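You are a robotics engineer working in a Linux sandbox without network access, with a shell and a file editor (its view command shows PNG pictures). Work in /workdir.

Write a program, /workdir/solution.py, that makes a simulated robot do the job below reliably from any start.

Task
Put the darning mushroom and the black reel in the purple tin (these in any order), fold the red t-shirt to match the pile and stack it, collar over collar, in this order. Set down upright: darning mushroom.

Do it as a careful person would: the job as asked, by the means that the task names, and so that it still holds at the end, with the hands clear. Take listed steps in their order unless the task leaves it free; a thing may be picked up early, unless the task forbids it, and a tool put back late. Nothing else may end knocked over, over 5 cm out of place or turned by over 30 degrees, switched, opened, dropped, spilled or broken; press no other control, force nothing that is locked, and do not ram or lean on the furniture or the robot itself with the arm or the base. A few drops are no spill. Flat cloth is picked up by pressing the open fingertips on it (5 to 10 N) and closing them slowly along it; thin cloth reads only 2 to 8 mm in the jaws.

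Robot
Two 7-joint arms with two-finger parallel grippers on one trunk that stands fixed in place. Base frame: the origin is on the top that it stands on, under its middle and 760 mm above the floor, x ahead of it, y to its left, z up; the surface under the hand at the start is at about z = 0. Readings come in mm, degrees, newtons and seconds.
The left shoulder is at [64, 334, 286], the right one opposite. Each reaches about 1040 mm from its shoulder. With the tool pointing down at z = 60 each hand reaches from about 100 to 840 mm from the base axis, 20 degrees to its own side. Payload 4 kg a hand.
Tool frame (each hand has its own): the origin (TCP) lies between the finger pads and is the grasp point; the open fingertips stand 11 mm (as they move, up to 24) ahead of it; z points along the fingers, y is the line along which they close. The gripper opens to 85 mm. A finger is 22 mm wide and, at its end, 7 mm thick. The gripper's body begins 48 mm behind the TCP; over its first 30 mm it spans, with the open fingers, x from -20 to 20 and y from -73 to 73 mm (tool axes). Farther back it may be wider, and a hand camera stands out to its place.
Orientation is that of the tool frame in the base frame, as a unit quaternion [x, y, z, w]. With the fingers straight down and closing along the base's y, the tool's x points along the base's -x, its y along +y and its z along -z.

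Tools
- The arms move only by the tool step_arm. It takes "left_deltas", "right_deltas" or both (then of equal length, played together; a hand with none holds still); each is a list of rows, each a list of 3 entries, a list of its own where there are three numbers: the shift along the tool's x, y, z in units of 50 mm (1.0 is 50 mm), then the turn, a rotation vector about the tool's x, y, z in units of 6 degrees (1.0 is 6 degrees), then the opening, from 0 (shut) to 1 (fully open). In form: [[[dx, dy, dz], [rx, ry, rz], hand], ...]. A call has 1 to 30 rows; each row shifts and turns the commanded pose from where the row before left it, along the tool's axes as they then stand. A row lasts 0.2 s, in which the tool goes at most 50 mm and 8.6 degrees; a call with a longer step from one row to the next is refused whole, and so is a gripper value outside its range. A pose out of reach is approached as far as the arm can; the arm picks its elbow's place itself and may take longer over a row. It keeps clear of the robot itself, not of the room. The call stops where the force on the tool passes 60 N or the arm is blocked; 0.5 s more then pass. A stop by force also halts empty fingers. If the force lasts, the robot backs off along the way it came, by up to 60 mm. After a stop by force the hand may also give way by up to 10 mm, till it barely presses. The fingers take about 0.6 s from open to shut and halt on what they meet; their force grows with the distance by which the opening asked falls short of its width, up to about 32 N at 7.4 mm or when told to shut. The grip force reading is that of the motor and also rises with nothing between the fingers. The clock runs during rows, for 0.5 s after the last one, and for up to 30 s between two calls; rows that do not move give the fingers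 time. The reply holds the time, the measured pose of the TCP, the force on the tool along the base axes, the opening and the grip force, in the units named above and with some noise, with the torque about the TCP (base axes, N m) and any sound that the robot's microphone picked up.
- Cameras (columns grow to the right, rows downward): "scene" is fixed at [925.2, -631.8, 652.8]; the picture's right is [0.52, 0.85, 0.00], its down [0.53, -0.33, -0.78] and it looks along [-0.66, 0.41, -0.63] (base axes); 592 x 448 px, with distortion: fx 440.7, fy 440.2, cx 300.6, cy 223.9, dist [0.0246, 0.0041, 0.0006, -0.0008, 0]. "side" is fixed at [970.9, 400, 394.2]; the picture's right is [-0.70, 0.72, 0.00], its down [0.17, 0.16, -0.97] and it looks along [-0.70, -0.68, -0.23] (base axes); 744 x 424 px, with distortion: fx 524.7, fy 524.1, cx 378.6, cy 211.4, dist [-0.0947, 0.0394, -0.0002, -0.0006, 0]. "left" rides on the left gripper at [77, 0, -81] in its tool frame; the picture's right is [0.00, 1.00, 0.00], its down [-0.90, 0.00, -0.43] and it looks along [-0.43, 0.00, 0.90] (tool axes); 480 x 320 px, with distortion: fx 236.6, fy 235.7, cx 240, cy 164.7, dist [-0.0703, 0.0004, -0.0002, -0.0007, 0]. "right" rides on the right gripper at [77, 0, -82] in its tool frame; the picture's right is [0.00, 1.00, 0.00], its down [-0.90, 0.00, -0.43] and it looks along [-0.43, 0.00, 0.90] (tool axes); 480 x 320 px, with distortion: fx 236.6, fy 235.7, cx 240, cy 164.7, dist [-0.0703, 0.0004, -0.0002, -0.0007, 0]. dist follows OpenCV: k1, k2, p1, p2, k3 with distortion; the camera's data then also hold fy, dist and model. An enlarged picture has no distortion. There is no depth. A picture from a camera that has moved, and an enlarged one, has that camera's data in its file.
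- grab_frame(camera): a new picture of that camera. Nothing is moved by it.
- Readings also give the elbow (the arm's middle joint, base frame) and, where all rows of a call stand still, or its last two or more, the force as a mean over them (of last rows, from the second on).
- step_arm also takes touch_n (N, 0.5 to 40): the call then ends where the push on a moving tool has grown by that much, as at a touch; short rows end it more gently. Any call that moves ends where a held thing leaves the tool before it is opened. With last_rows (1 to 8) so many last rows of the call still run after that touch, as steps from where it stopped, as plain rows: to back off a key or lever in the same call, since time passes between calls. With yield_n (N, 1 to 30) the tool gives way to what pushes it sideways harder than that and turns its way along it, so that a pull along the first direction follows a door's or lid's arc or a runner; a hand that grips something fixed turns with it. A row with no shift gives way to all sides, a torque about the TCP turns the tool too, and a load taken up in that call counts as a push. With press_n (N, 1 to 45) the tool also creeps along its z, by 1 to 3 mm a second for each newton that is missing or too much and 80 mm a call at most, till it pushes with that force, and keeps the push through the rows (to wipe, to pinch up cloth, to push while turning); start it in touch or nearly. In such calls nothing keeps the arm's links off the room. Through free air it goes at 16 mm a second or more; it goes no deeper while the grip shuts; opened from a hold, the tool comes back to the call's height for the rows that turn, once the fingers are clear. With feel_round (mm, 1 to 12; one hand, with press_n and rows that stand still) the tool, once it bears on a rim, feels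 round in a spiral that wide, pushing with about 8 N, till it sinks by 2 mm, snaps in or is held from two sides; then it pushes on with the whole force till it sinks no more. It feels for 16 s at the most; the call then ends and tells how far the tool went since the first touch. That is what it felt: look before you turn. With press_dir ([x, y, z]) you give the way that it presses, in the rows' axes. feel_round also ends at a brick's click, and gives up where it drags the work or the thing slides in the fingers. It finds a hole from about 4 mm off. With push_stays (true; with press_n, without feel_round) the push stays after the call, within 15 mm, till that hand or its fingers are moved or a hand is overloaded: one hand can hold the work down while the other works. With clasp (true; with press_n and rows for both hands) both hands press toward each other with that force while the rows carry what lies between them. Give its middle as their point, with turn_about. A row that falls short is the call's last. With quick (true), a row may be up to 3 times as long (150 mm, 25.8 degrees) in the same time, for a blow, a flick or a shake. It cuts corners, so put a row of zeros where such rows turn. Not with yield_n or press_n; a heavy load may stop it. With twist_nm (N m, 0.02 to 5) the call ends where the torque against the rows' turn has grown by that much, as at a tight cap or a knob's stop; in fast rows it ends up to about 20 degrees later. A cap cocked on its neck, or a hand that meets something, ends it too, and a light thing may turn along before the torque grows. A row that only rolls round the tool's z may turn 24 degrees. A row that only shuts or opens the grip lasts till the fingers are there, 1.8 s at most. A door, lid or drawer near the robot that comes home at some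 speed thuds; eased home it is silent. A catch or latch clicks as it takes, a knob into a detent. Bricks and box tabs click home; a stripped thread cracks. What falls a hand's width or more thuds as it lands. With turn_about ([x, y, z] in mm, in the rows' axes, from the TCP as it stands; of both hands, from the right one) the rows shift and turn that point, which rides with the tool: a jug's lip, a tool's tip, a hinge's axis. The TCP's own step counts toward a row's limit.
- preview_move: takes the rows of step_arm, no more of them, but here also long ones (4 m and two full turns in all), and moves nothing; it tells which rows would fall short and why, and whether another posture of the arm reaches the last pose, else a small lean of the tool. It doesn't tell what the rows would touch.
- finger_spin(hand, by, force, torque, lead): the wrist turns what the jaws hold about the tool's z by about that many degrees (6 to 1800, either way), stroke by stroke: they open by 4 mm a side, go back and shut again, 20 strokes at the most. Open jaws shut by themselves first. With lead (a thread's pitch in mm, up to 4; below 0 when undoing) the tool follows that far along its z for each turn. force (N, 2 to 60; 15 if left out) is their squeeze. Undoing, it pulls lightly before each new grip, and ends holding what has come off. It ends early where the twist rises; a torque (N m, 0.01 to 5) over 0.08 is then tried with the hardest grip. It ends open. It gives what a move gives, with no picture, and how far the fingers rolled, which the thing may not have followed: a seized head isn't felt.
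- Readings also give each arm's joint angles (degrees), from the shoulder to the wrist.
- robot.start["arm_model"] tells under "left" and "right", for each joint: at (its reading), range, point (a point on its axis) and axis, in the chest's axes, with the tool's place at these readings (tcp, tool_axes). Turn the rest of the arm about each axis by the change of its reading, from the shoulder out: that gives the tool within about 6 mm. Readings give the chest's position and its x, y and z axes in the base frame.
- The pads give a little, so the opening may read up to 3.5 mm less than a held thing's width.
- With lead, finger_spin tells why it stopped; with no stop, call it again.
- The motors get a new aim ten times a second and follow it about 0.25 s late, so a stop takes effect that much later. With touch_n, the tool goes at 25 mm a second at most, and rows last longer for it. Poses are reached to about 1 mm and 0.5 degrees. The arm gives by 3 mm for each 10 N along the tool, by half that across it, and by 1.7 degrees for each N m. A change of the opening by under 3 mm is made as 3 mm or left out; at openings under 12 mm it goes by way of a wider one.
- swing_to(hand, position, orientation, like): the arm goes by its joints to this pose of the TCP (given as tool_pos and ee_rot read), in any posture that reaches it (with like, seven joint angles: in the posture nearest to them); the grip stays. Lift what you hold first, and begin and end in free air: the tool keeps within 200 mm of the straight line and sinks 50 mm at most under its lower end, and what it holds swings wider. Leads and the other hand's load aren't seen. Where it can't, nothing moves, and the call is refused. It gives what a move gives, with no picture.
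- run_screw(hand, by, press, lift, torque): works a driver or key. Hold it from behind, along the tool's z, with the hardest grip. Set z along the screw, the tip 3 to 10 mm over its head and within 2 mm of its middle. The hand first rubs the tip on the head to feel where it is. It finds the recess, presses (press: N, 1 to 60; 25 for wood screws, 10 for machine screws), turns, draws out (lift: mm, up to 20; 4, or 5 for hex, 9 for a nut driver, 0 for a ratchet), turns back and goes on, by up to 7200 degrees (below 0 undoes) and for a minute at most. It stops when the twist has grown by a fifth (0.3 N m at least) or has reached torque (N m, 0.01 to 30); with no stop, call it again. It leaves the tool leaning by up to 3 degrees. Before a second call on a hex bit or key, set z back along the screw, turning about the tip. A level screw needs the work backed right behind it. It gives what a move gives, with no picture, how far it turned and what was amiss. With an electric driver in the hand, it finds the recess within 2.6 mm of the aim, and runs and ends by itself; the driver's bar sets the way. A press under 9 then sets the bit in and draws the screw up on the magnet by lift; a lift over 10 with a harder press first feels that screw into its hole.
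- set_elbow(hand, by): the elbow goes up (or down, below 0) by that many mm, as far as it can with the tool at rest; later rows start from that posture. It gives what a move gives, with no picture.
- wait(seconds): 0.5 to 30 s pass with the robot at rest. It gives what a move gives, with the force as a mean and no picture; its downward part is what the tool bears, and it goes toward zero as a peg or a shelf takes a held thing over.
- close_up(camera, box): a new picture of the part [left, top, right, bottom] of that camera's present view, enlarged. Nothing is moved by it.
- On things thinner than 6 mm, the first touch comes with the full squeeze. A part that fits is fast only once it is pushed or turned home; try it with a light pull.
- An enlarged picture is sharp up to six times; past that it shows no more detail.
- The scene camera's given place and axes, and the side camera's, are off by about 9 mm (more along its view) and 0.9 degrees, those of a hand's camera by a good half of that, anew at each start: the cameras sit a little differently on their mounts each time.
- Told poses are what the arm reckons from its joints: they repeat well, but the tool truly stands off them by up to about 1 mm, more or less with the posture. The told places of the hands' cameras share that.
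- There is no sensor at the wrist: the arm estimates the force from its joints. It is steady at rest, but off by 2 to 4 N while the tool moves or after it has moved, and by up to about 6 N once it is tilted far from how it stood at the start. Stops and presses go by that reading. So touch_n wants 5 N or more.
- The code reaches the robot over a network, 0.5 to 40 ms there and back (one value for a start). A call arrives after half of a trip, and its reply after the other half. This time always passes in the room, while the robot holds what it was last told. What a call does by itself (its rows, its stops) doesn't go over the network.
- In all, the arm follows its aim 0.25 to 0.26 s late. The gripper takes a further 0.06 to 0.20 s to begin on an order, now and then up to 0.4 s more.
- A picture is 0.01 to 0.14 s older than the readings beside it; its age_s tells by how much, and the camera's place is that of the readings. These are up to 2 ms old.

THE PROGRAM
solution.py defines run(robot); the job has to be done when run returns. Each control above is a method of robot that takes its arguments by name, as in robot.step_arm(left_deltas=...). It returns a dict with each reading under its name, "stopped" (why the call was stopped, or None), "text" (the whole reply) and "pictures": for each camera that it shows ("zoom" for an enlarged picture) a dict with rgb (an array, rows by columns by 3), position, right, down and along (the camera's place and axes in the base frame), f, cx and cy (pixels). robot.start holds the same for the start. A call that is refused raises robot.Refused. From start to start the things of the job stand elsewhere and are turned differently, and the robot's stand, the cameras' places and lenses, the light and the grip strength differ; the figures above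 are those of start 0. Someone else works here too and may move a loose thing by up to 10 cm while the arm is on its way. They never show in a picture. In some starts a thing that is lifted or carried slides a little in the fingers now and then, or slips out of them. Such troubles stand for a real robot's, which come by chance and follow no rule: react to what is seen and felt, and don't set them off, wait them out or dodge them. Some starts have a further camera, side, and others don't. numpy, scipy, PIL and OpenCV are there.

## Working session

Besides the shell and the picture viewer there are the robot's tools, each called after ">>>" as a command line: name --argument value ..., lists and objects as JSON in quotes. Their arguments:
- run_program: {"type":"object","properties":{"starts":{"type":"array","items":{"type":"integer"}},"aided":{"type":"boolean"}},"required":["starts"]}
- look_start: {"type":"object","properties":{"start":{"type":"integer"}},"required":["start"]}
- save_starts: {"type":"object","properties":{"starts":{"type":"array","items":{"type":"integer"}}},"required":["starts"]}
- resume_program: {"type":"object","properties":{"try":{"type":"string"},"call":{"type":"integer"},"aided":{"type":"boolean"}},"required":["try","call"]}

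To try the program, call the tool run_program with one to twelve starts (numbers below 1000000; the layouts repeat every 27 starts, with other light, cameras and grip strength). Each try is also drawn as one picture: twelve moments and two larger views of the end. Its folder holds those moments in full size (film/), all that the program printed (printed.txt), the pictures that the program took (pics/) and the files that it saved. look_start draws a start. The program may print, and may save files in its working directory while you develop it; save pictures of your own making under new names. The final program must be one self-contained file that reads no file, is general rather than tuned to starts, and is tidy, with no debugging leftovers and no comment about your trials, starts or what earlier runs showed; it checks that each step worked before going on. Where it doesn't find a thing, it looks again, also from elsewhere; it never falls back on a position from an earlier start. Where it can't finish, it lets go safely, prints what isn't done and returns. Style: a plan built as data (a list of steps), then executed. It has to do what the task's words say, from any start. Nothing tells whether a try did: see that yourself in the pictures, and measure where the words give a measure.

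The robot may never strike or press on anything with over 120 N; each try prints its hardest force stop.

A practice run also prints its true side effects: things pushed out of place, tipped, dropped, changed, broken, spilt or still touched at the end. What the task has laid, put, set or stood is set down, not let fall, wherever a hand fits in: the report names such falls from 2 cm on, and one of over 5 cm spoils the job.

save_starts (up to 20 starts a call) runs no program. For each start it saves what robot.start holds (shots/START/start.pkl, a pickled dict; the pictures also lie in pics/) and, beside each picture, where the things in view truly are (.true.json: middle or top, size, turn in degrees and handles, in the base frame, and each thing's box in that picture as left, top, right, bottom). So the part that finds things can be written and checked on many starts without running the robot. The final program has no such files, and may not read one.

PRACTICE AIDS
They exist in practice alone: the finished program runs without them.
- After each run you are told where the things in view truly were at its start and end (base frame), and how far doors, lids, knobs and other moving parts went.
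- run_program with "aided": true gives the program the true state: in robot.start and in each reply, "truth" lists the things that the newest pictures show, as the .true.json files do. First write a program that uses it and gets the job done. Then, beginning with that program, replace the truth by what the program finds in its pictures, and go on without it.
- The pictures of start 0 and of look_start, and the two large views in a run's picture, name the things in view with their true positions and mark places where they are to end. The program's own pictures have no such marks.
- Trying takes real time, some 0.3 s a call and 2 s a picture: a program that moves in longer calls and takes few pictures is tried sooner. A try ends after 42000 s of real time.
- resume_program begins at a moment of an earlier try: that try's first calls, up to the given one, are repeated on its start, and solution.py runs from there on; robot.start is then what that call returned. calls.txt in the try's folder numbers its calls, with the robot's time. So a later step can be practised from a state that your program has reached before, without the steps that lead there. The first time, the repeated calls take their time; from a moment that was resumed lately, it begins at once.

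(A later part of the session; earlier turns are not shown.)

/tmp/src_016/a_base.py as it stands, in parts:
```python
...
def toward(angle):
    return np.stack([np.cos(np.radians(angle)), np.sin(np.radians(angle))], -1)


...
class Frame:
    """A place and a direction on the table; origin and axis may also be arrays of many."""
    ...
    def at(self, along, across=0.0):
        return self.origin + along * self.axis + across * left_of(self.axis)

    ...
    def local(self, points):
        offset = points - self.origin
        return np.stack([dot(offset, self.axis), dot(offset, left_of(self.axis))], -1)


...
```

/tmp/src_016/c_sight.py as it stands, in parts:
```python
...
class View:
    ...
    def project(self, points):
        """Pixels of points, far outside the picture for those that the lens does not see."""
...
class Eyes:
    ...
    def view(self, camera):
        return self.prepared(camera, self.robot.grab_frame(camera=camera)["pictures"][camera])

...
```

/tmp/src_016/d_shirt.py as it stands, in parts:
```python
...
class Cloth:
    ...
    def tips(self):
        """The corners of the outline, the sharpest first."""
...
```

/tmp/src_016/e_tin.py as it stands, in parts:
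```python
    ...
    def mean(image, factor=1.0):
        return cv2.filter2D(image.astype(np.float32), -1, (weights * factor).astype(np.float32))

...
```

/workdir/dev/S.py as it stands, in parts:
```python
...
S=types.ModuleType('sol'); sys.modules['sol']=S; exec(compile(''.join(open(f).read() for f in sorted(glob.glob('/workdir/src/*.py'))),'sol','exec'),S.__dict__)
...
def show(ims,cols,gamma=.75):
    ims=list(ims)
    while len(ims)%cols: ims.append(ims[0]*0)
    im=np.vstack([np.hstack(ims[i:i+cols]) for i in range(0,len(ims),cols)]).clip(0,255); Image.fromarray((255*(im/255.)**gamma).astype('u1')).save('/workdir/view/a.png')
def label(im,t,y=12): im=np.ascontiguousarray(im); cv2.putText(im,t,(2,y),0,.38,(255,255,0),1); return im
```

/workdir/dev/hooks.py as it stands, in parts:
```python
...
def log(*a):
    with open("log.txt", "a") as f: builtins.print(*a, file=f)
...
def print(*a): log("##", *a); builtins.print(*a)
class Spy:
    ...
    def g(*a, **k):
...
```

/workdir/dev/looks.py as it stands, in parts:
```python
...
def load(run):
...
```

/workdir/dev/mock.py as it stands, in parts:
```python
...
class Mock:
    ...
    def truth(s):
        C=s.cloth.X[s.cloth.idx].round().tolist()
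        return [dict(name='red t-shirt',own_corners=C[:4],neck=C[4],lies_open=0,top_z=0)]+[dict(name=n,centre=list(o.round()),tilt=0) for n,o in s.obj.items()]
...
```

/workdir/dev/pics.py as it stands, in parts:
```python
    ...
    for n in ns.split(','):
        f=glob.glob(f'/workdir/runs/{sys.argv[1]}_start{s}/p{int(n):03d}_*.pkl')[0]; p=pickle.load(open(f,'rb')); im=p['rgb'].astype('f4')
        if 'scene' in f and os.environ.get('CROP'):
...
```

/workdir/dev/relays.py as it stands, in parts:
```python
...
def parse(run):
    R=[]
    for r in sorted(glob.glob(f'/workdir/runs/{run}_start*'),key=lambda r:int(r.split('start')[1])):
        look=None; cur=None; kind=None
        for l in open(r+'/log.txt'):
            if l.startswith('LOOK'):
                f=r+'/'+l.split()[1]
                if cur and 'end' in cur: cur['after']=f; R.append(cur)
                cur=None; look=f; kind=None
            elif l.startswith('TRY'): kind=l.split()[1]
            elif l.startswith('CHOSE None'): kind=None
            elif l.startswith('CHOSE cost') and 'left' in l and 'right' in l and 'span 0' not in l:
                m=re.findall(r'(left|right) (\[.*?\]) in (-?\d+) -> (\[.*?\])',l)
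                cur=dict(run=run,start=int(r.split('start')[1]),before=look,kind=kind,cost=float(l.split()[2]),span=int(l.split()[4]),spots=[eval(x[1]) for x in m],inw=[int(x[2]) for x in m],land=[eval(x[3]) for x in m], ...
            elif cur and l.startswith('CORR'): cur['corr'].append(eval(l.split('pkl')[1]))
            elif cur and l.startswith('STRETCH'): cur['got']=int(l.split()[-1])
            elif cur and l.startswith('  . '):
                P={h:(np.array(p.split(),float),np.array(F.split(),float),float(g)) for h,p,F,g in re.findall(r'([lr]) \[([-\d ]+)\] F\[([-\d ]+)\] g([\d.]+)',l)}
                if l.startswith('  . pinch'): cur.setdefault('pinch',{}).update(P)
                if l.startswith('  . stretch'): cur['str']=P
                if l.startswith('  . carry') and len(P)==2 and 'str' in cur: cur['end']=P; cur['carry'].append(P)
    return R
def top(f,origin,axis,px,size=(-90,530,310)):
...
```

View /workdir/view/a.png

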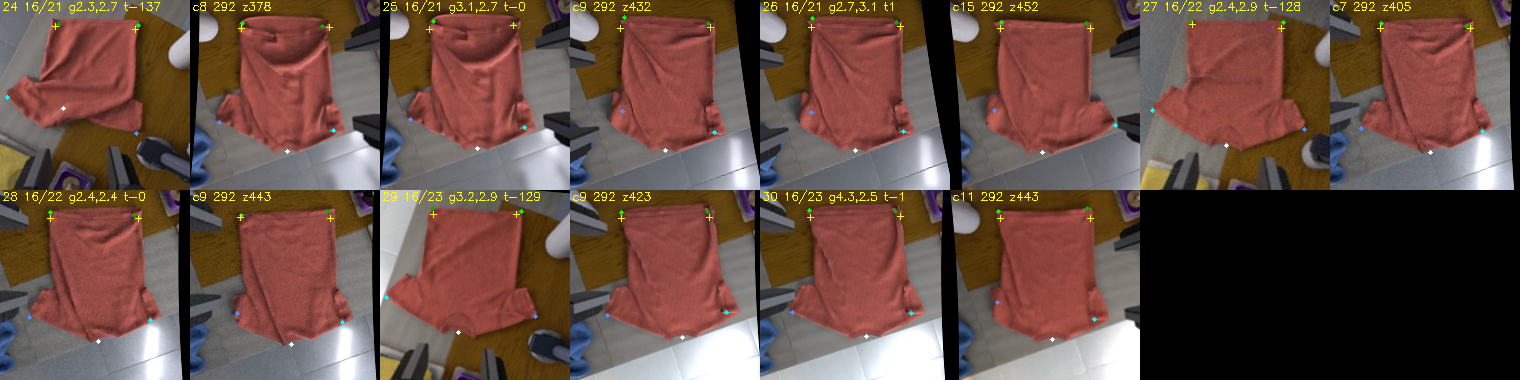

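```bash
cd /workdir; cat dev/mock.py; cat dev/t_place.py | head -20; cat dev/e6.py
```

```text
"""Local stand-in: IK arms, a crude cloth without self-collision, and flat-shaded pictures."""
import sys,os,json,glob,time,pickle,numpy as np,cv2
sys.path.insert(0,'/workdir/dev')
from common import load,proj
from kin import Arm
from scipy.spatial.transform import Rotation as Rot
from scipy.spatial import Delaunay
HALF=np.array([(0,158),(266,160),(256,200),(335,248),(392,165),(440,54),(426,28),(423,0)],float); POLY=np.r_[HALF,HALF[-2::-1]*[1,-1]]
def R2(a): a=np.radians(a); return np.array([[np.cos(a),-np.sin(a)],[np.sin(a),np.cos(a)]])
class Cloth:
    def __init__(s,centre,rng,state):
        P=[]
        for a,b in zip(POLY,np.roll(POLY,-1,0)):
            n=max(1,round(np.linalg.norm(b-a)/22)); P+=[a+(b-a)*k/n for k in range(n)]
        c=POLY.astype('f4')
        P+=[(u,v+(i%2)*11) for i,u in enumerate(np.arange(0,440,19.)) for v in np.arange(-250,250,22.) if cv2.pointPolygonTest(c,(u,v+(i%2)*11),True)>12]
        s.uv=P=np.array(P); T=Delaunay(P).simplices; s.T=T=T[[cv2.pointPolygonTest(c,tuple(P[t].mean(0)),True)>0.5 for t in T]]
        E=np.unique(np.sort(np.r_[T[:,:2],T[:,1:],T[:,::2]],1),axis=0); s.groups=[]; E=list(map(tuple,E))
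        while E:
            used=set(); g=[]; rest=[]
            for e in E:
                if e[0] in used or e[1] in used: rest.append(e)
                else: g.append(e); used|=set(e)
            g=np.array(g); s.groups.append((g[:,0],g[:,1],np.linalg.norm(P[g[:,0]]-P[g[:,1]],axis=1))); E=rest
        s.idx=[np.linalg.norm(P-k,axis=1).argmin() for k in((0,158),(0,-158),(335,-248),(335,248),(423,0))]
        X=P-[200,0]
        if state=='heap':
            for k in range(4):
                X=X-X.mean(0); n=R2(rng.uniform(0,360))[0]; d=X@n-rng.uniform(15,50); X=X-2*np.maximum(d,0)[:,None]*n
            X=X-X.mean(0)
        else: X=(X*[1,state[1]])@R2(state[0]).T
        s.X=np.c_[X+centre,np.zeros(len(X))]; s.pins={}
    def step(s,tips,ground):
        if not s.pins: return
        X=s.X; w=np.ones(len(X))
        for h,(i,o) in s.pins.items(): X[i]=tips[h]+o; w[i]=0
        for it in range(3):
            old=X.copy(); g=ground(X); X[:,2]=np.where(w>0,np.maximum(X[:,2]-5,np.minimum(g,X[:,2]+3)),X[:,2])
            for k in range(4):
                for h,(i,o) in s.pins.items():
                    d=X-X[i[0]]; L=np.linalg.norm(d,axis=1)+1e-9; m=np.linalg.norm(s.uv-s.uv[i[0]],axis=1)*1.03+8
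                    X-=d*(np.maximum(L-m,0)/L*w)[:,None]
                ww=w*np.where(X[:,2]<=g+.5,.25,1)
                for a,b,L0 in s.groups:
                    d=X[b]-X[a]; L=np.linalg.norm(d,axis=1)+1e-9; e=L-L0; e=np.where((e<0)&(ww[a]+ww[b]<.6),e*.05,np.where(e<0,e*.8,e))
                    c=d*(e/L/(ww[a]+ww[b]+1e-9))[:,None]; X[a]+=c*ww[a,None]; X[b]-=c*ww[b,None]
                X[:,2]=np.where(w>0,np.maximum(X[:,2],np.minimum(g,old[:,2]+3)),X[:,2])
            st=(X[:,2]<=g+.5)&(w>0); m=np.linalg.norm(X[st,:2]-old[st,:2],axis=1)+1e-9
            X[st,:2]=old[st,:2]+(X[st,:2]-old[st,:2])*(np.maximum(m-.8,0)/m)[:,None]
class Mock:
    class Refused(Exception): pass
    def __init__(s,i,state='heap',seed=0):
        s.start=load(i); s.st={k:v for k,v in s.start.items() if k not in('pictures',)}; s.st['pictures']={}
        s.arm={h:Arm(s.start,h) for h in('left','right')}; s.q={h:s.arm[h].q0.copy() for h in s.arm}; s.t=0; s.calls=0
        s.cmd={h:(np.array(s.st[h+'_tool_pos'],float),Rot.from_quat(s.st[h+'_ee_rot'])) for h in s.arm}; s.gap={h:85. for h in s.arm}
        T={}
        for j in ([i,1] if i in(1,2,5,6,7,10,16,21,22,23) else [i] if i==11 else [i,0,4,8,9,13,14,3]):
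          for f in glob.glob(f'/workdir/shots/{j}/pics/*.true.json'):
            for t in json.load(open(f))['things']:
                if 'centre' in t: T.setdefault(t['name'],t)
        s.T=T; s.lay='A' if i in(1,2,5,6,7,10,16,21,22,23) else 'C' if i==11 else 'B'
        s.D={'A':(np.eye(2),np.zeros(2)),'C':(np.eye(2),np.array([0,-200.])),'B':(R2(45),np.array([353,-495.]))}[s.lay]
        s.obj={n:np.array(T[n]['centre'][:2]+[9.]) for n in('darning mushroom','black reel')}; s.held={}
        s.cloth=Cloth(np.array(T['red t-shirt']['centre'][:2]),np.random.default_rng(seed+i),state)
        s.mount={}
        for h in s.arm:
            p=s.start['pictures'][h]; R=s.cmd[h][1].as_matrix()
            s.mount[h]=(np.array(p['position'])-s.cmd[h][0])@R,np.array([p[k] for k in('right','down','along')])@R
        s.gains={c:sys.modules['sol'].white_gains(p['rgb']) for c,p in s.start['pictures'].items()}
        s.worst=dict(short=0,near=1e9)
    def toD(s,P): return (P[...,:2]-s.D[1])@s.D[0]
    def ground(s,X):
        p=s.T['folded yellow t-shirt']; l=(X[:,:2]-p['centre'][:2])@R2(p['yaw'])
        return np.where((np.abs(l)<[95,115]).all(1),51.,np.where(s.toD(X)[:,0]>556,-700.,0))
    def step_arm(s,left_deltas=None,right_deltas=None,touch_n=None):
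        rows={h:r for h,r in(('left',left_deltas),('right',right_deltas)) if r}; n=len(next(iter(rows.values()))); assert n<=30 and all(len(r)==n for r in rows.values())
        txt=''; stopped=None; s.calls+=1
        tipof=lambda h:s.cmd[h][0]+s.cmd[h][1].apply([0,0,24])
        for k in range(n):
            t0={h:tipof(h) for h in s.arm}
            for h,r in rows.items():
                d,w,g=r[k]; assert np.linalg.norm(d)<=1 and np.linalg.norm(w)*6<=8.6 and 0<=g<=1
                p,R=s.cmd[h]; p=p+R.apply(np.array(d)*50); R=R*Rot.from_rotvec(np.array(w)*6,degrees=True); s.cmd[h]=p,R
                s.q[h],e,a=s.arm[h].ik(p,R.as_matrix(),s.q[h],5)
                if e>4 or a>2: txt+=f'{h} {k} short {e:.0f} {a:.0f} q{np.degrees(s.q[h]).astype(int)}; '; s.worst['short']=max(s.worst['short'],e)
                old,s.gap[h]=s.gap[h],g*85; tip=tipof(h)
                if old>=1>s.gap[h]:
                    for nme,o in s.obj.items():
                        if np.linalg.norm(o[:2]-p[:2])<12 and p[2]<o[2]+64: s.held[h]=nme,R.inv().apply(o-p)
                    X=s.cloth.X; dd=np.linalg.norm(X[:,:2]-tip[:2],axis=1); i=np.argsort(dd); i=i[dd[i]<max(13,min(dd.min()+.1,17))]
                    if h not in s.held and len(i) and tip[2]<s.ground(tip[None])[0]+22:
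                        i=i[:1] if np.ptp(s.cloth.uv[i],axis=0).max()<30 else i; s.cloth.pins[h]=i,(X[i]-tip)*[1,1,0]*.5
                if s.gap[h]>10:
                    if h in s.held and s.gap[h]>30: s.held.pop(h)
                    if s.cloth.pins.pop(h,None) and not s.cloth.pins: s.cloth.X[:,2]=np.maximum(s.ground(s.cloth.X),np.minimum(0,s.cloth.X[:,2]))
                if h in s.held:
                    nme,o=s.held[h]; s.obj[nme]=p+R.apply(o)
                    if touch_n and s.obj[nme][2]<13: stopped='touch'
            m=max(1,int(max(np.linalg.norm(tipof(h)-t0[h]) for h in s.arm)/9))
            for j in range(m): s.cloth.step({h:t0[h]+(tipof(h)-t0[h])*(j+1)/m for h in s.arm},s.ground)
            if touch_n and len(s.cloth.pins)==2:
                a,b=(s.cloth.uv[s.cloth.pins[h][0]] for h in s.arm)
                if np.linalg.norm(tipof('left')-tipof('right'))>np.linalg.norm(a[:,None]-b,axis=-1).min()+8: stopped='touch'
            L=[]
            for h in s.arm:
                x,X,P,A=s.arm[h].fk(s.q[h]); c=[P[1],P[3],P[5],x-60*X[:,2]]; L.append(np.concatenate([np.linspace(a,b,10) for a,b in zip(c,c[1:])]))
            near=np.linalg.norm(L[0][:,None]-L[1],axis=-1).min(); s.worst['near']=min(s.worst['near'],near)
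            if near<115: txt+=f'row {k} arms {near:.0f}; '
            s.t+=.2
            if stopped: break
        for h in s.arm:
            x,X,P,_=s.arm[h].fk(s.q[h]); s.st[h+'_tool_pos']=list(x); s.st[h+'_ee_rot']=list(Rot.from_matrix(X).as_quat()); s.st[h+'_joint angles']=list(np.degrees(s.q[h])); s.st[h+'_elbow']=list(P[3])
            s.st[h+'_finger_gap']=max(round(s.gap[h],1),3.5*(h in s.cloth.pins),{'darning mushroom':21,'black reel':24}[s.held[h][0]] if h in s.held else 0)
        s.t+=.5; s.st['time']=round(s.t,1); s.st['text']=txt[:200]; s.st['stopped']=stopped; return dict(s.st)
    def swing_to(s,hand,position,orientation,like):
        R=Rot.from_quat(orientation); q,e,a=s.arm[hand].ik(np.array(position),R.as_matrix(),np.radians(like),40)
        if e>3 or a>2: raise s.Refused(f'no posture {e:.0f} {a:.0f}')
        s.q[hand]=q; s.cmd[hand]=np.array(position),R; s.t+=1.5
        return s.step_arm(**{hand+'_deltas':[[[0,0,0],[0,0,0],s.gap[hand]/85]]})
    def preview_move(s,left_deltas=None,right_deltas=None):
        txt=''
        for h,rows in(('left',left_deltas),('right',right_deltas)):
            p,R=s.cmd[h]; q=s.q[h]; bad=[]
            for k,(d,w,g) in enumerate(rows or []):
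                p=p+R.apply(np.array(d)*50); R=R*Rot.from_rotvec(np.array(w)*6,degrees=True); q,e,a=s.arm[h].ik(p,R.as_matrix(),q,10)
                if e>3 or a>2: bad.append((k+1,e,a))
            if bad: txt+=f"{h} hand would fall short: row {', '.join(str(b[0]) for b in bad)} (row {bad[0][0]}: joint; short by {bad[0][1]:.1f} mm and {bad[0][2]:.1f} degrees)\n"
        return dict(text=txt or 'every row is in reach')
    def cam(s,c):
        p=dict(s.start['pictures'][c]); p['cam']=c
        if c in s.arm:
            R=Rot.from_quat(s.st[c+'_ee_rot']).as_matrix(); p['position']=s.st[c+'_tool_pos']+R@s.mount[c][0]
            p['right'],p['down'],p['along']=s.mount[c][1]@R.T
        return p
    def render(s,p):
        H,W=p['rgb'].shape[:2]; u,v=np.meshgrid(np.arange(W),np.arange(H)); K=np.array([[p['f'],0,p['cx']],[0,p.get('fy',p['f']),p['cy']],[0,0,1]])
        f=cv2.undistortPoints(np.stack([u,v],-1).reshape(-1,1,2).astype('f4'),K,np.array(p.get('dist',[0]*5),float))[:,0]
        r=np.c_[f,np.ones(len(f))]@np.array([p[k] for k in('right','down','along')]); G=s.toD(p['position']+r*(-p['position'][2]/np.minimum(r[:,2],-.01))[:,None])
        im=np.zeros((H*W,3),'u1'); im[:]=(100,96,88); im[(G[:,0]<290)&(G[:,1]>-430)]=(75,48,10); im[(G[:,0]>556)|(G[:,0]<-350)]=(90,95,100); im=im.reshape(H,W,3)
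        def poly(P,col):
            uv,z=proj({**p,'dist':None},P)
            if z.min()>20 and (np.abs(uv-[W/2,H/2]).max(1)<[W*.8]).any():
                if (np.abs(uv-[W/2,H/2]).max()<W): uv=proj(p,P)[0]
                cv2.fillConvexPoly(im,cv2.convexHull((uv*16).astype('i4')),col,shift=4)
        def box(c,size,yaw,z0,z1,col): poly(np.array([np.r_[c[:2]+R2(yaw)@(np.array(size[:2])*[a,b]/2),z] for a in(1,-1) for b in(1,-1) for z in(z0,z1)]),col)
        def cyl(c,r0,r1,z0,z1,col): poly(np.array([np.r_[c[:2]+R2(a)[0]*r,z] for a in range(0,360,20) for r,z in((r0,z0),(r1,z1))]),col)
        B=lambda x,y:s.D[0]@[x,y]+s.D[1]; a0=45*(s.lay=='B')
        box(B(431,-560),(260,240),a0,0,25,(40,70,130)); box(B(-190,-120),(220,500),a0,0,40,(60,110,100))
        for n,col in(('small work board',(70,70,70)),('white pile board',(150,150,150)),('folded yellow t-shirt',(145,125,52)),('purple tin',(50,26,76))):
            t=s.T[n]; box(np.array(t['centre']),t['size'],t['yaw'],*t['foot_top_z'],col)
        t=s.T['folded yellow t-shirt']; c=np.array(t['centre'][:2])+R2(t['yaw'])@[0,70]; box(c,(90,8),t['yaw'],51,51,(120,104,44))
        for b in((60,330),(60,-330),(0,0)): cyl(np.array(b),46,46,0,135,(120,120,120))
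        o=s.obj['darning mushroom']; cyl(o,27,10,o[2]+3,o[2]+15,(125,99,70)); cyl(o,9,9,o[2],o[2]+64,(125,99,70)); o=s.obj['black reel']; cyl(o,12,12,o[2],o[2]+40,(28,28,28)); [cyl(o,r,r,o[2]+40,o[2]+40,(c,c,c)) for r,c in((12.7,150),(10.4,40),(5.5,150),(3,25))]
        X=s.cloth.X+[0,0,4]; uv,z=proj(p,X); ok=(z>30)&(np.abs(proj({**p,'dist':None},X)[0]-[W/2,H/2]).max(1)<W*.9)&(X[:,2]>-5)
        for t in s.cloth.T[ok[s.cloth.T].all(1)]:
            a=np.cross(X[t[1]]-X[t[0]],X[t[2]]-X[t[0]])[2]>0
            cv2.fillConvexPoly(im,(uv[t]*16).astype('i4'),(140,62,54) if a else (115,50,44),shift=4)
        return {**p,'rgb':(im/s.gains[p['cam']]).astype('u1')}
    def truth(s):
        C=s.cloth.X[s.cloth.idx].round().tolist()
        return [dict(name='red t-shirt',own_corners=C[:4],neck=C[4],lies_open=0,top_z=0)]+[dict(name=n,centre=list(o.round()),tilt=0) for n,o in s.obj.items()]
    def grab_frame(s,camera): return dict(pictures={camera:s.render(s.cam(camera))},truth=s.truth())
    def close_up(s,camera,box):
        p=s.cam(camera); H,W=p['rgb'].shape[:2]; assert 0<=box[0]<box[2]<=W and 0<=box[1]<box[3]<=H; k=W/(box[2]-box[0])
        p.update(f=p['f']*k,cx=(p['cx']-box[0])*k,cy=(p['cy']-box[1])*k); p.pop('dist'); p.pop('fy')
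        return dict(pictures={'zoom':s.render(p)},truth=s.truth())
if __name__=='__main__':
    i=int(sys.argv[1]); d=f'/workdir/mock/m_start{i}'; os.system(f'rm -rf {d}'); os.makedirs(d); os.chdir(d)
    import types; mod=types.ModuleType('sol'); sys.modules['sol']=mod; mod.MOCK=True
    exec(compile(open('/workdir/solution.py').read(),'/workdir/solution.py','exec'),mod.__dict__)
    m=Mock(i,eval(sys.argv[2]) if len(sys.argv)>2 else 'heap'); mod.MOCK_COLLAR=m.D[0]@[-1,0]; t=time.time(); mod.run(m); print('sim',round(m.t),'calls',m.calls,'wall',round(time.time()-t),m.worst)
# t_place.py START: placement costs on the real desk map of run 011 (pictures re-used)
import sys,os,types,time; sys.path.insert(0,'/workdir/dev')
from S import *
def setup(i,run='011'):
    st=pickle.load(open(f'/workdir/shots/{i}/start.pkl','rb')); pl=S.Planner(st); r=f'/workdir/runs/{run}_start{i}'
    N=pickle.load(open(r+'/desk.note','rb')); views=[view(f) for f in sorted(glob.glob(r+'/p00[0-6]_*.pkl')) if f.split('_')[-1][:-4] in S.HANDS and ('desk' in f or 'pile' in f)]
    d=S.Desk.__new__(S.Desk); d.eyes=types.SimpleNamespace(planner=pl,arms=None); d.pile=S.Frame(*N['pile']); d.pile_size=N['size']
    t=[T['purple tin'] for T in (view(f).T for f in sorted(glob.glob(r+'/p0[01]*_things_*.pkl'))) if 'purple tin' in T][0]; d.tin=types.SimpleNamespace(frame=S.Frame(np.array(t['centre'][:2]),S.toward(t['yaw'])))
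    d.sheet=S.Sheet(N['corner']+800,800,4.); free=d.free_ground(views); d.clearances=d.sheet.distance(~free&(d.overhang(d.sheet.points)<-10)); d.places=d.sheet.points[::6,::6][free[::6,::6]]
    pl.heights=d.heights; H=S.ClothHands(d.eyes); return d,H,views
if __name__=='__main__':
  ims=[]
  for i in map(int,sys.argv[1:]):
    d,H,views=setup(i); t=time.time(); P=S.Placer(d,H); print('start',i,'cpu',round(time.time()-t),'least',round(P.least_cost,1))
    a0=S.heading(d.pile.axis); I=lambda v:np.rint(v).astype(int).tolist(); D=lambda p:I(d.pile.local(p)+[404,280]); A=lambda v:I(S.wrap(S.heading(v)-a0))
    def parts(fr):
        c=lambda m:m and round(m.cost,1)
        return f"crowd {max(d.crowding(fr.at(u,s*v),-5) for s in(1,-1) for u,v in ((10,150),(325,225),(430,75))):.1f} side {P.side_cost(fr):.1f} hem {c(H.choose([S.hem_move(fr,(0,0),440)],99))} stack {c(H.choose([S.stack_move(fr,(433,433),212,440,d)],99))}"
    for c,fr in sorted(P.samples,key=lambda s:s[0]+P.side_cost(s[1]))[:5]: print('  sample',D(fr.origin),A(fr.axis),parts(fr))
    u,w=np.meshgrid(np.arange(-450,250,1.5),np.arange(-800,200,1.5),indexing='ij'); G=d.pile.at(u[...,None],w[...,None])

PILE_RIM = -10.0
_g = Arms.gap
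Arms.gap = lambda s, h: 7.0 if 0.5 < _g(s, h) < 5 else _g(s, h)
def experiment(robot):
    job = Job(robot)
    job.eyes.calibrate(); job.find_tin(); job.survey_desk()
    job.shirt.desk.pile_size = np.array([223., 186.]); sh = job.shirt; P = sh.spreader.placer
    r = min((r for r in P.relays if r.finishes), key=lambda r: P.rankings[r][0][0]); fr = r.result(P.rankings[r][0][1])
    m = robot.r; c = [v for v in vars(m).values() if hasattr(v, "uv")][0]
    def put(uv): c.X = np.c_[fr.at(uv[:, :1], uv[:, 1:]), np.zeros(len(uv))]
    uv = c.uv.copy(); uv[:, 1] = np.where(np.abs(uv[:, 1]) > 94, np.sign(uv[:, 1]) * 188 - uv[:, 1], uv[:, 1]); put(uv)
    sh.frame = fr; sh.expected = corners_of(Frame(fr.at(220), fr.axis), 440, 190)
    for f in (lambda: sh.fold_side(1), lambda: sh.fold_side(-1), sh.fold_hem, 0, sh.stack):
        if f == 0:
            uv[:, 0] = np.where(uv[:, 0] < 211, 422 - uv[:, 0], uv[:, 0]); put(uv); sh.frame = fr; continue
        try: f()
        except Trouble as e: print(e); job.let_go()
_run = experiment
```

```bash
cd /workdir; cat > dev/folds.py <<'EOF'
# folds.py RUN starts : the looks of the folding steps in the shirt's frame, with holds (x) and landings (o)
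import sys,re; sys.path.insert(0,'/workdir/dev')
from relays import *
px=int(os.environ.get('PX',190)); ims=[]; C=int(os.environ.get('C',8))
for s in sys.argv[2].split(','):
    r=f'/workdir/runs/{sys.argv[1]}_start{s}'; on=False; T=[]; fr=None; step=''
    for l in open(r+'/log.txt'):
        if l.startswith('DESK'): m=re.match(r'DESK (\[.*?\]) (-?\d+)',l); pile=S.Frame(np.array(eval(m[1]),float),S.toward(int(m[2])))
        if l.startswith('LIE (0'): m=re.match(r'LIE \(0, (\[.*?\]), (-?\d+)',l); fr=S.Frame(np.array(eval(m[1]),float),S.toward(int(m[2]))); 
        if l.startswith('STEP'): on=True; step=''.join(l.split()[1:]).replace('fold_','')
        if l.startswith('TRY'): on=False
        if l.startswith('LOOK') and on:
            t=truth(view(r+'/'+l.split()[1]))
            if T and t is not None and T[-1]['t'] is not None and np.abs(t-T[-1]['t']).max()<5 and not T[-1]['m']: T.pop()
            T.append(dict(f=r+'/'+l.split()[1],fr=fr,step=step,m=[],t=t,g=''))
        if l.startswith('CHOSE cost') and on: T[-1]['m']=re.findall(r'(left|right) (\[.*?\]) in (-?\d+) -> (\[.*?\])',l); T[-1]['step']=step
        if l.startswith('  . pinch') and on: T[-1]['g']=','.join(re.findall(r' g([\d.]+)',l))
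    for d in T:
        fr=d['fr']
        if d['t'] is not None and d['t'][4,2]>45: fr=S.Frame(pile.at(-220),pile.axis)
        im,P,_=top(d['f'],fr.origin,fr.axis,px,(-50,490,270))
        for w in (-95,95):
            for u in (0,110,220,330,440): cv2.circle(im,P(fr.at(u,w)),1,(0,0,0),-1)
        for h,a,i,b in d['m']: cv2.drawMarker(im,P(eval(a)),(255,255,0),1,6); cv2.circle(im,P(eval(b)),3,(255,255,0),1)
        ims.append(label(im,f"{s}/{os.path.basename(d['f'])[1:4]} {d['step']} {d['g']}",10))
    while len(ims)%C and os.environ.get('ROWS'): ims.append(ims[0]*0)
show(ims,C,.8)
EOF
python3 dev/folds.py 016 13,14,17,18
```

```text
(no output)
```

View /workdir/view/a.png

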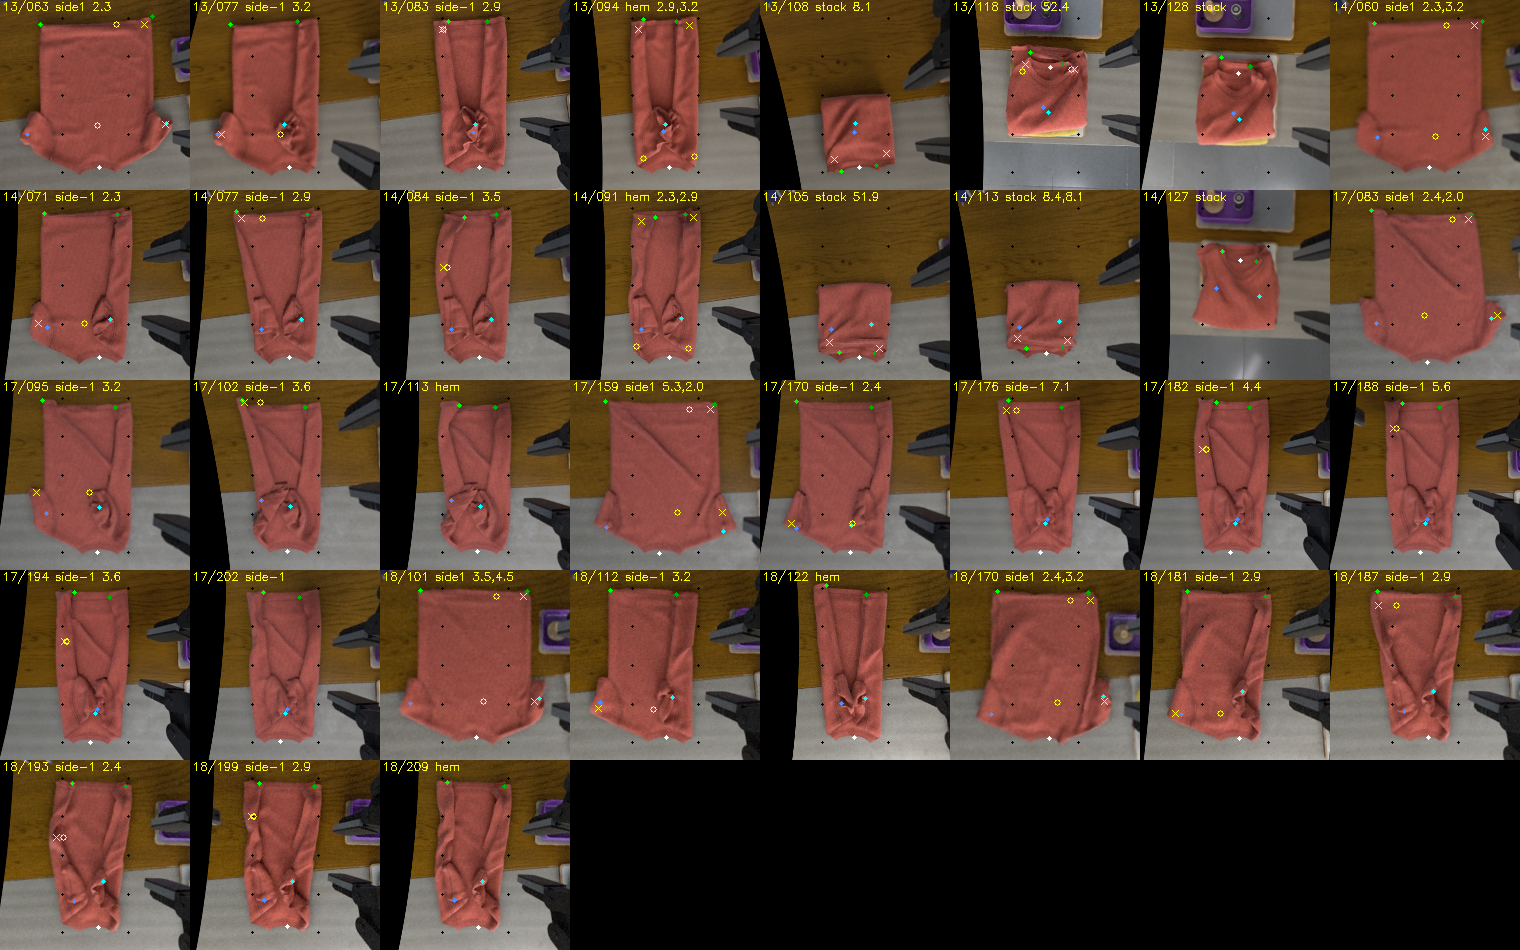

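```bash
cd /workdir; python3 dev/folds.py 016 19,21,22,23,11,1; cat > /tmp/k2.py <<'EOF'
import sys; sys.path.insert(0,'/workdir/dev')
from relays import *
for run in ('015','016'):
 for r in sorted(glob.glob(f'/workdir/runs/{run}_start*')):
    on=False; last=None
    for l in open(r+'/log.txt'):
        if l.startswith('LIE (0'): m=re.match(r'LIE \(0, (\[.*?\]), (-?\d+)',l); fr=S.Frame(np.array(eval(m[1]),float),S.toward(int(m[2])))
        if l.startswith('STEP'): on='side' in l; side=int(l.split()[-1]) if on else 0
        if l.startswith('TRY'): on=False
        if l.startswith('LOOK'):
            f=r+'/'+l.split()[1]; o=fr.local(pickle.load(open(f[:-4]+'.note','rb'))['outline']) if on or last else None
            W=lambda o,s:[int((s*o[np.abs(o[:,0]-u)<5,1]).max(initial=-99)) for u in (30,120,220,300,360)]
            if last: print(last[0],'->',W(o,last[1]),'other',W(o,-last[1])); last=None
        if l.startswith('CHOSE cost') and on:
            M=re.findall(r'(left|right) (\[.*?\]) in (-?\d+) -> (\[.*?\])',l); L=lambda a:np.rint(fr.local(np.array(eval(a)[:2],float))*[1,side]).astype(int)
            last=(f"{run}/{r.split('start')[1]:2} s{side:+d} {W(o,side)} "+' '.join(f"u{L(a)[0]}:{L(a)[1]}>{L(b)[1]}={(L(a)[1]+L(b)[1])//2}" for h,a,i,b in M),side)
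EOF
python3 /tmp/k2.py
```

```text
015/0  s+1 [157, 158, 159, 204, 192] u306:183>-4=89 u29:136>44=90 -> [79, 78, 73, 69, 66] other [156, 157, 160, 187, 193]
015/0  s-1 [160, 160, 163, 189, 197] u324:171>9=90 -> [136, 101, 81, 65, 56] other [75, 81, 85, 87, 90]
015/0  s-1 [136, 101, 81, 65, 56] u43:121>59=90 -> [95, 93, 83, 67, 58] other [75, 81, 85, 87, 90]
015/1  s+1 [152, 159, 162, 206, 197] u336:211>-32=89 u22:129>47=88 -> [81, 88, 87, 84, 73] other [157, 157, 157, 226, 206]
015/1  s-1 [155, 156, 156, 225, 204] u328:219>-43=88 u19:135>43=89 -> [89, 91, 88, 88, 89] other [82, 88, 88, 85, 78]
015/12 s+1 [130, 156, 162, 237, 229] u35:111>70=90 u332:232>-46=93 -> [69, 76, 79, 75, 70] other [169, 168, 168, 239, 218]
015/12 s-1 [169, 168, 168, 238, 217] u334:233>-58=87 -> [110, 103, 92, 85, 83] other [78, 86, 89, 85, 81]
015/12 s-1 [110, 103, 92, 85, 83] u30:88>74=81 -> [86, 104, 100, 93, 91] other [83, 84, 82, 77, 73]
015/12 s-1 [86, 104, 100, 93, 91] u146:83>73=78 -> [87, 88, 88, 86, 85] other [90, 91, 89, 84, 80]
015/16 s+1 [149, 155, 159, 228, 172] u335:226>-48=89 u32:130>48=89 -> [79, 80, 78, 77, 76] other [162, 158, 154, 232, 194]
015/16 s-1 [162, 156, 154, 232, 194] u320:217>-37=90 u36:141>39=90 -> [87, 95, 94, 94, 95] other [84, 84, 79, 77, 76]
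015/2  s+1 [159, 162, 164, 191, 164] u14:137>37=87 u303:169>8=88 -> [82, 85, 77, 74, 74] other [161, 158, 158, 185, 189]
015/2  s-1 [160, 158, 157, 183, 187] u14:141>33=87 u331:169>2=85 -> [58, 67, 72, 71, 77] other [88, 86, 80, 78, 77]
015/3  s+1 [158, 158, 161, 186, 186] u334:175>8=91 u27:137>43=90 -> [83, 79, 67, 60, 59] other [152, 154, 153, 175, 196]
015/3  s-1 [152, 153, 152, 175, 196] u356:174>-1=86 -> [108, 106, 75, 78, 77] other [85, 82, 67, 60, 59]
015/3  s-1 [108, 106, 75, 78, 77] u82:116>61=88 -> [88, 87, 75, 77, 77] other [91, 83, 67, 61, 59]
015/4  s+1 [164, 166, 165, 196, 199] u325:178>3=90 -> [135, 114, 92, 87, 86] other [162, 161, 160, 188, 184]
015/4  s+1 [135, 114, 92, 87, 86] u45:115>63=89 -> [98, 106, 94, 88, 86] other [160, 161, 161, 190, 185]
015/4  s+1 [98, 106, 94, 88, 86] u121:84>74=79 -> [91, 82, 93, 88, 86] other [161, 160, 161, 189, 185]
015/4  s-1 [160, 161, 161, 190, 185] u327:169>7=88 -> [118, 102, 83, 65, 55] other [96, 90, 104, 106, 105]
015/4  s-1 [118, 102, 83, 65, 55] u18:99>72=85 -> [97, 101, 86, 69, 60] other [90, 87, 102, 104, 104]
015/5  s+1 [154, 160, 163, 231, 218] u331:226>-45=90 -> [100, 116, 72, 69, 64] other [135, 157, 158, 233, 221]
015/5  s+1 [100, 116, 72, 69, 64] u73:124>55=89 -> [80, 85, 75, 70, 65] other [135, 156, 158, 233, 217]
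015/5  s-1 [132, 156, 158, 233, 221] u329:226>-49=88 u41:120>58=89 -> [51, 60, 61, 58, 53] other [82, 87, 77, 101, 77]
015/7  s+1 [163, 159, 155, 168, 171] u320:155>20=87 u32:141>36=88 -> [82, 88, 92, 96, 105] other [151, 156, 150, 176, 183]
015/7  s+1 [82, 88, 92, 96, 105] u401:92>71=81 -> [82, 87, 93, 95, 91] other [150, 156, 150, 176, 184]
015/7  s-1 [151, 156, 150, 176, 185] u46:131>46=88 u328:158>23=90 -> [89, 91, 85, 85, 87] other [81, 87, 93, 96, 96]
015/8  s+1 [158, 160, 161, 208, 183] u22:137>42=89 u295:187>-12=87 -> [73, 72, 70, 63, 62] other [155, 160, 163, 192, 181]
015/8  s-1 [153, 158, 162, 189, 178] u325:168>15=91 -> [114, 106, 99, 98, 95] other [75, 72, 67, 59, 54]
015/8  s-1 [114, 106, 99, 98, 95] u17:93>73=83 -> [92, 104, 101, 98, 95] other [77, 73, 66, 58, 55]
016/11 s+1 [163, 159, 159, 179, 184] u27:142>58=100 u264:173>26=99 -> [162, 159, 159, 181, 188] other [159, 158, 159, 181, 178]
016/11 s+1 [162, 159, 159, 181, 188] u27:141>59=100 u375:171>29=100 -> [106, 112, 114, 112, 111] other [158, 153, 152, 174, 171]
016/11 s+1 [106, 112, 114, 112, 111] u215:93>83=88 -> [110, 108, 100, 110, 109] other [156, 153, 152, 174, 171]
016/11 s-1 [156, 153, 152, 174, 171] u324:153>35=94 u22:135>53=94 -> [98, 95, 86, 76, 63] other [100, 100, 94, 104, 105]
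016/13 s+1 [163, 165, 167, 220, 185] u18:140>61=100 u303:198>5=101 -> [97, 100, 97, 95, 94] other [144, 148, 145, 179, 192]
016/13 s-1 [149, 151, 148, 183, 200] u331:181>15=98 -> [116, 111, 100, 95, 93] other [88, 91, 89, 88, 87]
016/13 s-1 [116, 111, 100, 95, 93] u33:95>90=92 -> [95, 98, 93, 89, 87] other [92, 97, 95, 94, 92]
016/14 s+1 [161, 160, 161, 183, 191] u21:139>60=99 u336:170>28=99 -> [105, 105, 100, 93, 88] other [152, 155, 154, 184, 184]
016/14 s-1 [150, 154, 153, 184, 182] u328:162>32=97 -> [147, 129, 112, 99, 90] other [107, 106, 101, 94, 89]
016/14 s-1 [147, 129, 112, 99, 90] u30:125>66=95 -> [87, 110, 111, 99, 91] other [104, 105, 101, 93, 89]
016/14 s-1 [87, 110, 111, 99, 91] u170:92>80=86 -> [90, 97, 99, 102, 92] other [102, 102, 98, 92, 89]
016/17 s+1 [143, 159, 170, 227, 197] u33:123>75=99 u305:206>-2=102 -> [103, 106, 105, 102, 99] other [147, 145, 144, 180, 171]
016/17 s-1 [148, 146, 145, 180, 172] u268:167>16=91 -> [134, 109, 91, 80, 89] other [102, 106, 104, 101, 98]
016/17 s-1 [134, 109, 91, 80, 89] u14:116>72=94 -> [95, 103, 92, 80, 90] other [102, 105, 102, 100, 98]
016/17 s+1 [150, 153, 159, 175, 181] u325:161>35=98 u32:128>69=98 -> [107, 107, 103, 89, 83] other [159, 156, 156, 180, 201]
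016/17 s-1 [160, 157, 156, 180, 202] u355:181>9=95 -> [134, 125, 112, 102, 96] other [100, 101, 95, 84, 76]
016/17 s-1 [134, 125, 112, 102, 96] u36:111>82=96 -> [105, 116, 111, 104, 96] other [95, 97, 93, 83, 77]
016/17 s-1 [105, 116, 111, 104, 96] u146:95>83=89 -> [113, 111, 110, 103, 96] other [95, 98, 94, 83, 76]
016/17 s-1 [113, 111, 110, 103, 96] u85:90>83=86 -> [110, 111, 110, 103, 96] other [93, 96, 94, 84, 76]
016/17 s-1 [110, 111, 110, 103, 96] u153:89>84=86 -> [108, 96, 101, 95, 89] other [98, 103, 100, 89, 83]
016/18 s+1 [159, 160, 159, 194, 188] u24:138>59=98 u324:169>22=95 -> [94, 85, 79, 77, 77] other [161, 160, 161, 197, 206]
016/18 s-1 [160, 160, 161, 197, 207] u343:190>33=111 -> [117, 108, 99, 93, 88] other [93, 84, 78, 75, 75]
016/18 s+1 [149, 157, 148, 181, 184] u34:128>70=99 u323:167>35=101 -> [103, 100, 83, 73, 68] other [150, 152, 151, 174, 192]
016/18 s-1 [152, 154, 149, 173, 191] u358:170>43=106 -> [155, 145, 126, 112, 101] other [104, 99, 82, 73, 68]
016/18 s-1 [155, 145, 126, 112, 101] u51:134>83=108 -> [111, 127, 126, 112, 101] other [104, 100, 83, 73, 67]
016/18 s-1 [111, 127, 126, 112, 101] u168:110>91=100 -> [115, 114, 113, 114, 105] other [103, 98, 83, 73, 67]
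016/18 s-1 [115, 114, 113, 114, 105] u108:96>92=94 -> [109, 98, 112, 113, 103] other [102, 100, 84, 74, 68]
016/19 s+1 [157, 158, 160, 201, 178] u22:135>65=100 u313:179>15=97 -> [86, 87, 87, 82, 82] other [155, 156, 156, 191, 181]
016/19 s-1 [154, 157, 156, 192, 190] u323:174>44=109 -> [155, 120, 105, 100, 99] other [85, 87, 86, 82, 82]
016/19 s-1 [155, 120, 105, 100, 99] u38:132>81=106 -> [114, 115, 107, 101, 99] other [83, 86, 86, 82, 82]
016/19 s+1 [160, 159, 155, 223, 200] u319:214>-11=101 -> [160, 145, 96, 102, 105] other [145, 148, 152, 226, 212]
016/19 s+1 [160, 145, 96, 102, 105] u52:149>52=100 -> [92, 116, 101, 104, 106] other [144, 147, 152, 225, 210]
016/19 s+1 [92, 116, 101, 104, 106] u152:99>84=91 -> [91, 98, 103, 105, 106] other [143, 147, 152, 224, 212]
016/19 s-1 [142, 147, 152, 225, 210] u328:220>-34=93 -> [104, 97, 86, 82, 77] other [91, 98, 103, 104, 104]
016/19 s-1 [104, 97, 86, 82, 77] u24:82>79=80 -> [89, 92, 87, 82, 78] other [88, 97, 104, 104, 104]
016/21 s+1 [134, 157, 162, 187, 155] u333:178>24=101 u34:115>83=99 -> [93, 93, 94, 87, 79] other [149, 152, 154, 224, 214]
016/21 s-1 [148, 151, 153, 225, 213] u25:127>73=100 u331:218>-22=98 -> [106, 107, 97, 94, 91] other [92, 92, 92, 85, 77]
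016/22 s+1 [163, 159, 164, 196, 172] u295:175>28=101 u23:143>57=100 -> [95, 94, 88, 86, 86] other [152, 150, 149, 221, 211]
016/22 s-1 [151, 150, 149, 222, 208] u329:212>-4=104 u18:129>82=105 -> [107, 106, 102, 99, 101] other [95, 95, 89, 86, 84]
016/23 s+1 [151, 152, 152, 173, 192] u25:130>70=100 u363:171>24=97 -> [102, 109, 107, 105, 103] other [163, 147, 154, 185, 185]
016/23 s+1 [102, 109, 107, 105, 103] u159:86>83=84 -> [105, 102, 104, 105, 102] other [161, 149, 154, 183, 185]
016/23 s-1 [162, 149, 155, 184, 184] u26:140>51=95 u325:167>29=98 -> [79, 87, 87, 87, 90] other [102, 100, 102, 105, 103]
```

View /workdir/view/a.png

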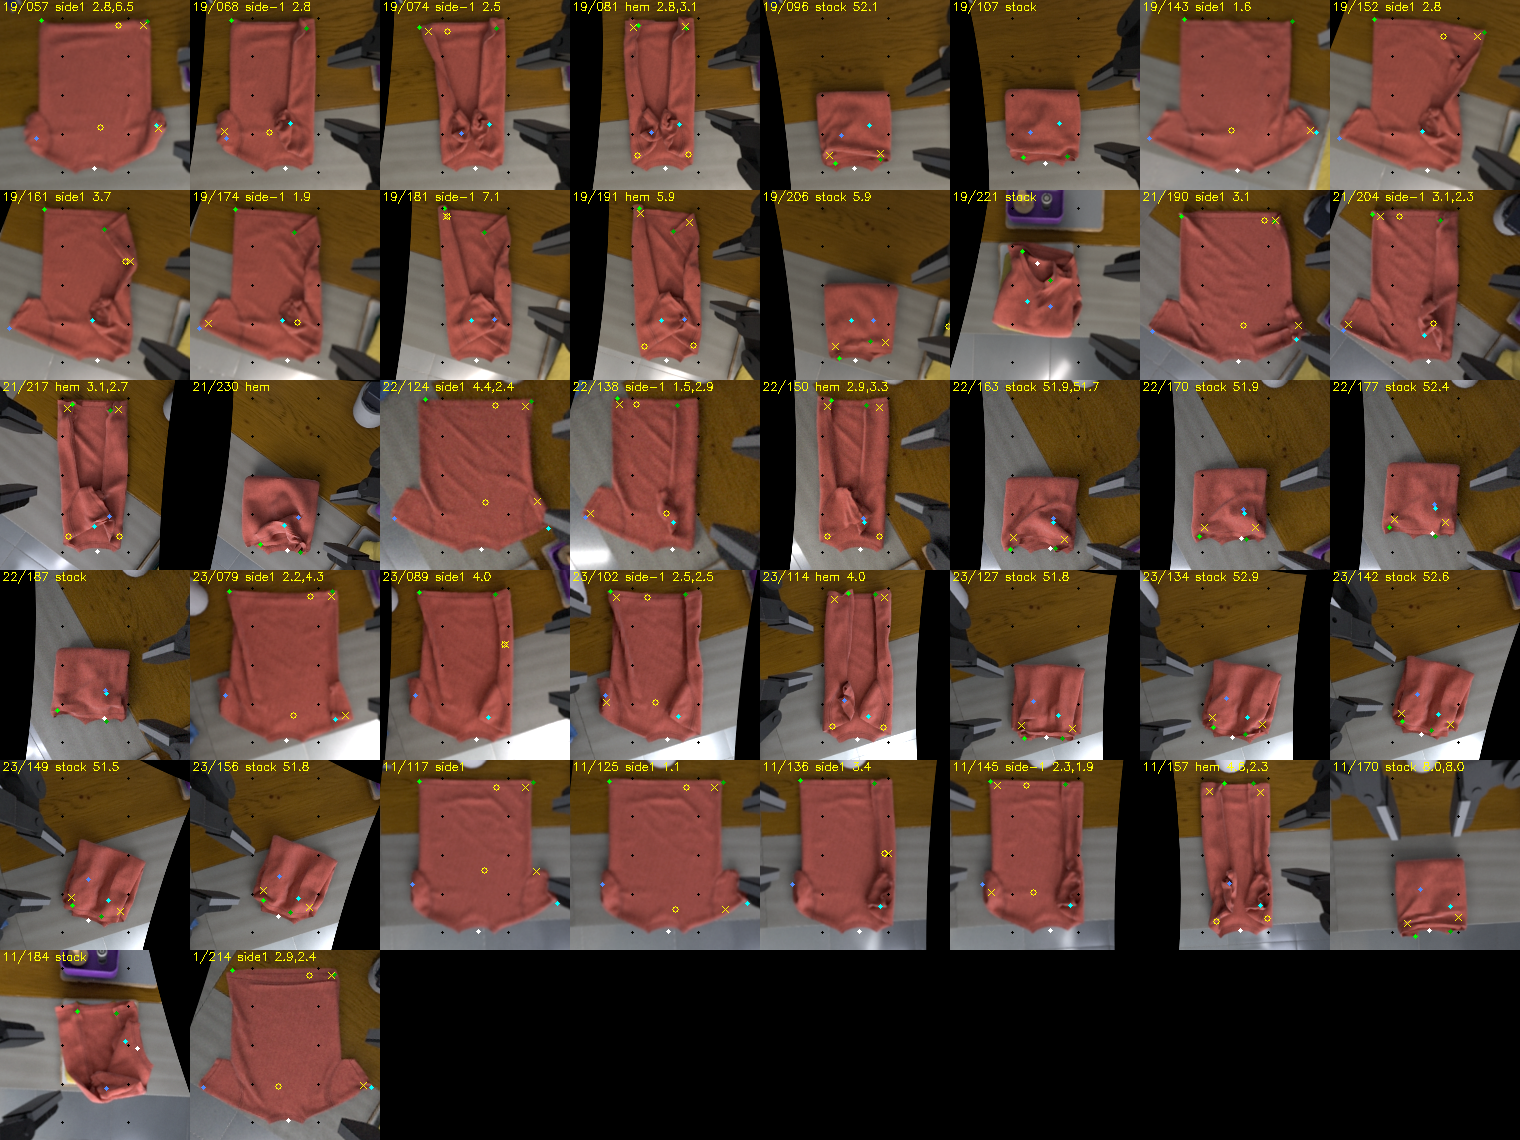

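```bash
cd /workdir; cat > dev/tips.py <<'EOF'
# tips.py RUN start:n,n ... : the part of hand pictures round the fingertips, enlarged
import sys; sys.path.insert(0,'/workdir/dev')
from S import *
ims=[]; W=int(os.environ.get('W',250)); R=int(os.environ.get('R',75))
for a in sys.argv[2:]:
    s,ns=a.split(':')
    for n in ns.split(','):
        f=glob.glob(f'/workdir/runs/{sys.argv[1]}_start{s}/p{int(n):03d}_*.pkl')[0]; v=view(f); im=v.rgb
        if v.cam in S.HANDS:
            c=v.project(v.p['pose'][v.cam][:3])
            im=cv2.getRectSubPix(im,(2*R,2*R),(float(c[0]),float(c[1])-R*.2)) if not v.zoom else im[:,80:400]
        else:
            c=v.project(np.mean([v.p['pose'][h][:3] for h in S.HANDS if v.p['pose'][h][2]<150] or [[400,0,0]],0)); im=cv2.getRectSubPix(im,(200,200),(float(c[0]),float(c[1])))
        im=im*min(3,130/np.percentile(im,85))
        ims.append(label(cv2.resize(im,(W,W),interpolation=cv2.INTER_CUBIC).clip(0,255).astype('u1'),s+' '+os.path.basename(f)[:-4]+(f" g{v.p['pose'][v.cam][6]:.1f}" if v.cam in S.HANDS else '')))
show(ims,int(os.environ.get('C',6)),.8)
EOF
for s in 14:091 21:217 22:150 13:094; do ls runs/016_start${s%:*}/ | grep -A13 "^p${s#*:}.*pkl" | grep pkl | tr '\n' ' '; echo; done
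```

```text
p091_look_right.pkl p092_pinch_left.pkl p093_pinch_right.pkl p094_pinch_left.pkl p095_pinch_right.pkl p096_letgo_scene.pkl p097_letgo_left.pkl p098_letgo_right.pkl p099_letgo_left.pkl p100_letgo_right.pkl p101_look_right.pkl 
p217_look_right.pkl p218_pinch_left.pkl p219_pinch_right.pkl p220_pinch_left.pkl p221_pinch_right.pkl p222_letgo_scene.pkl p223_letgo_left.pkl p224_letgo_right.pkl p225_letgo_left.pkl p226_letgo_right.pkl p227_look_right.pkl 
p150_look_left.pkl p151_pinch_left.pkl p152_pinch_right.pkl p153_pinch_left.pkl p154_pinch_right.pkl p155_letgo_scene.pkl p156_letgo_left.pkl p157_letgo_right.pkl p158_letgo_left.pkl p159_letgo_right.pkl p160_look_right.pkl 
p094_look_right.pkl p095_pinch_left.pkl p096_pinch_right.pkl p097_pinch_left.pkl p098_pinch_right.pkl p099_letgo_scene.pkl p100_letgo_left.pkl p101_letgo_right.pkl p102_letgo_left.pkl p103_letgo_right.pkl p104_look_right.pkl 
```

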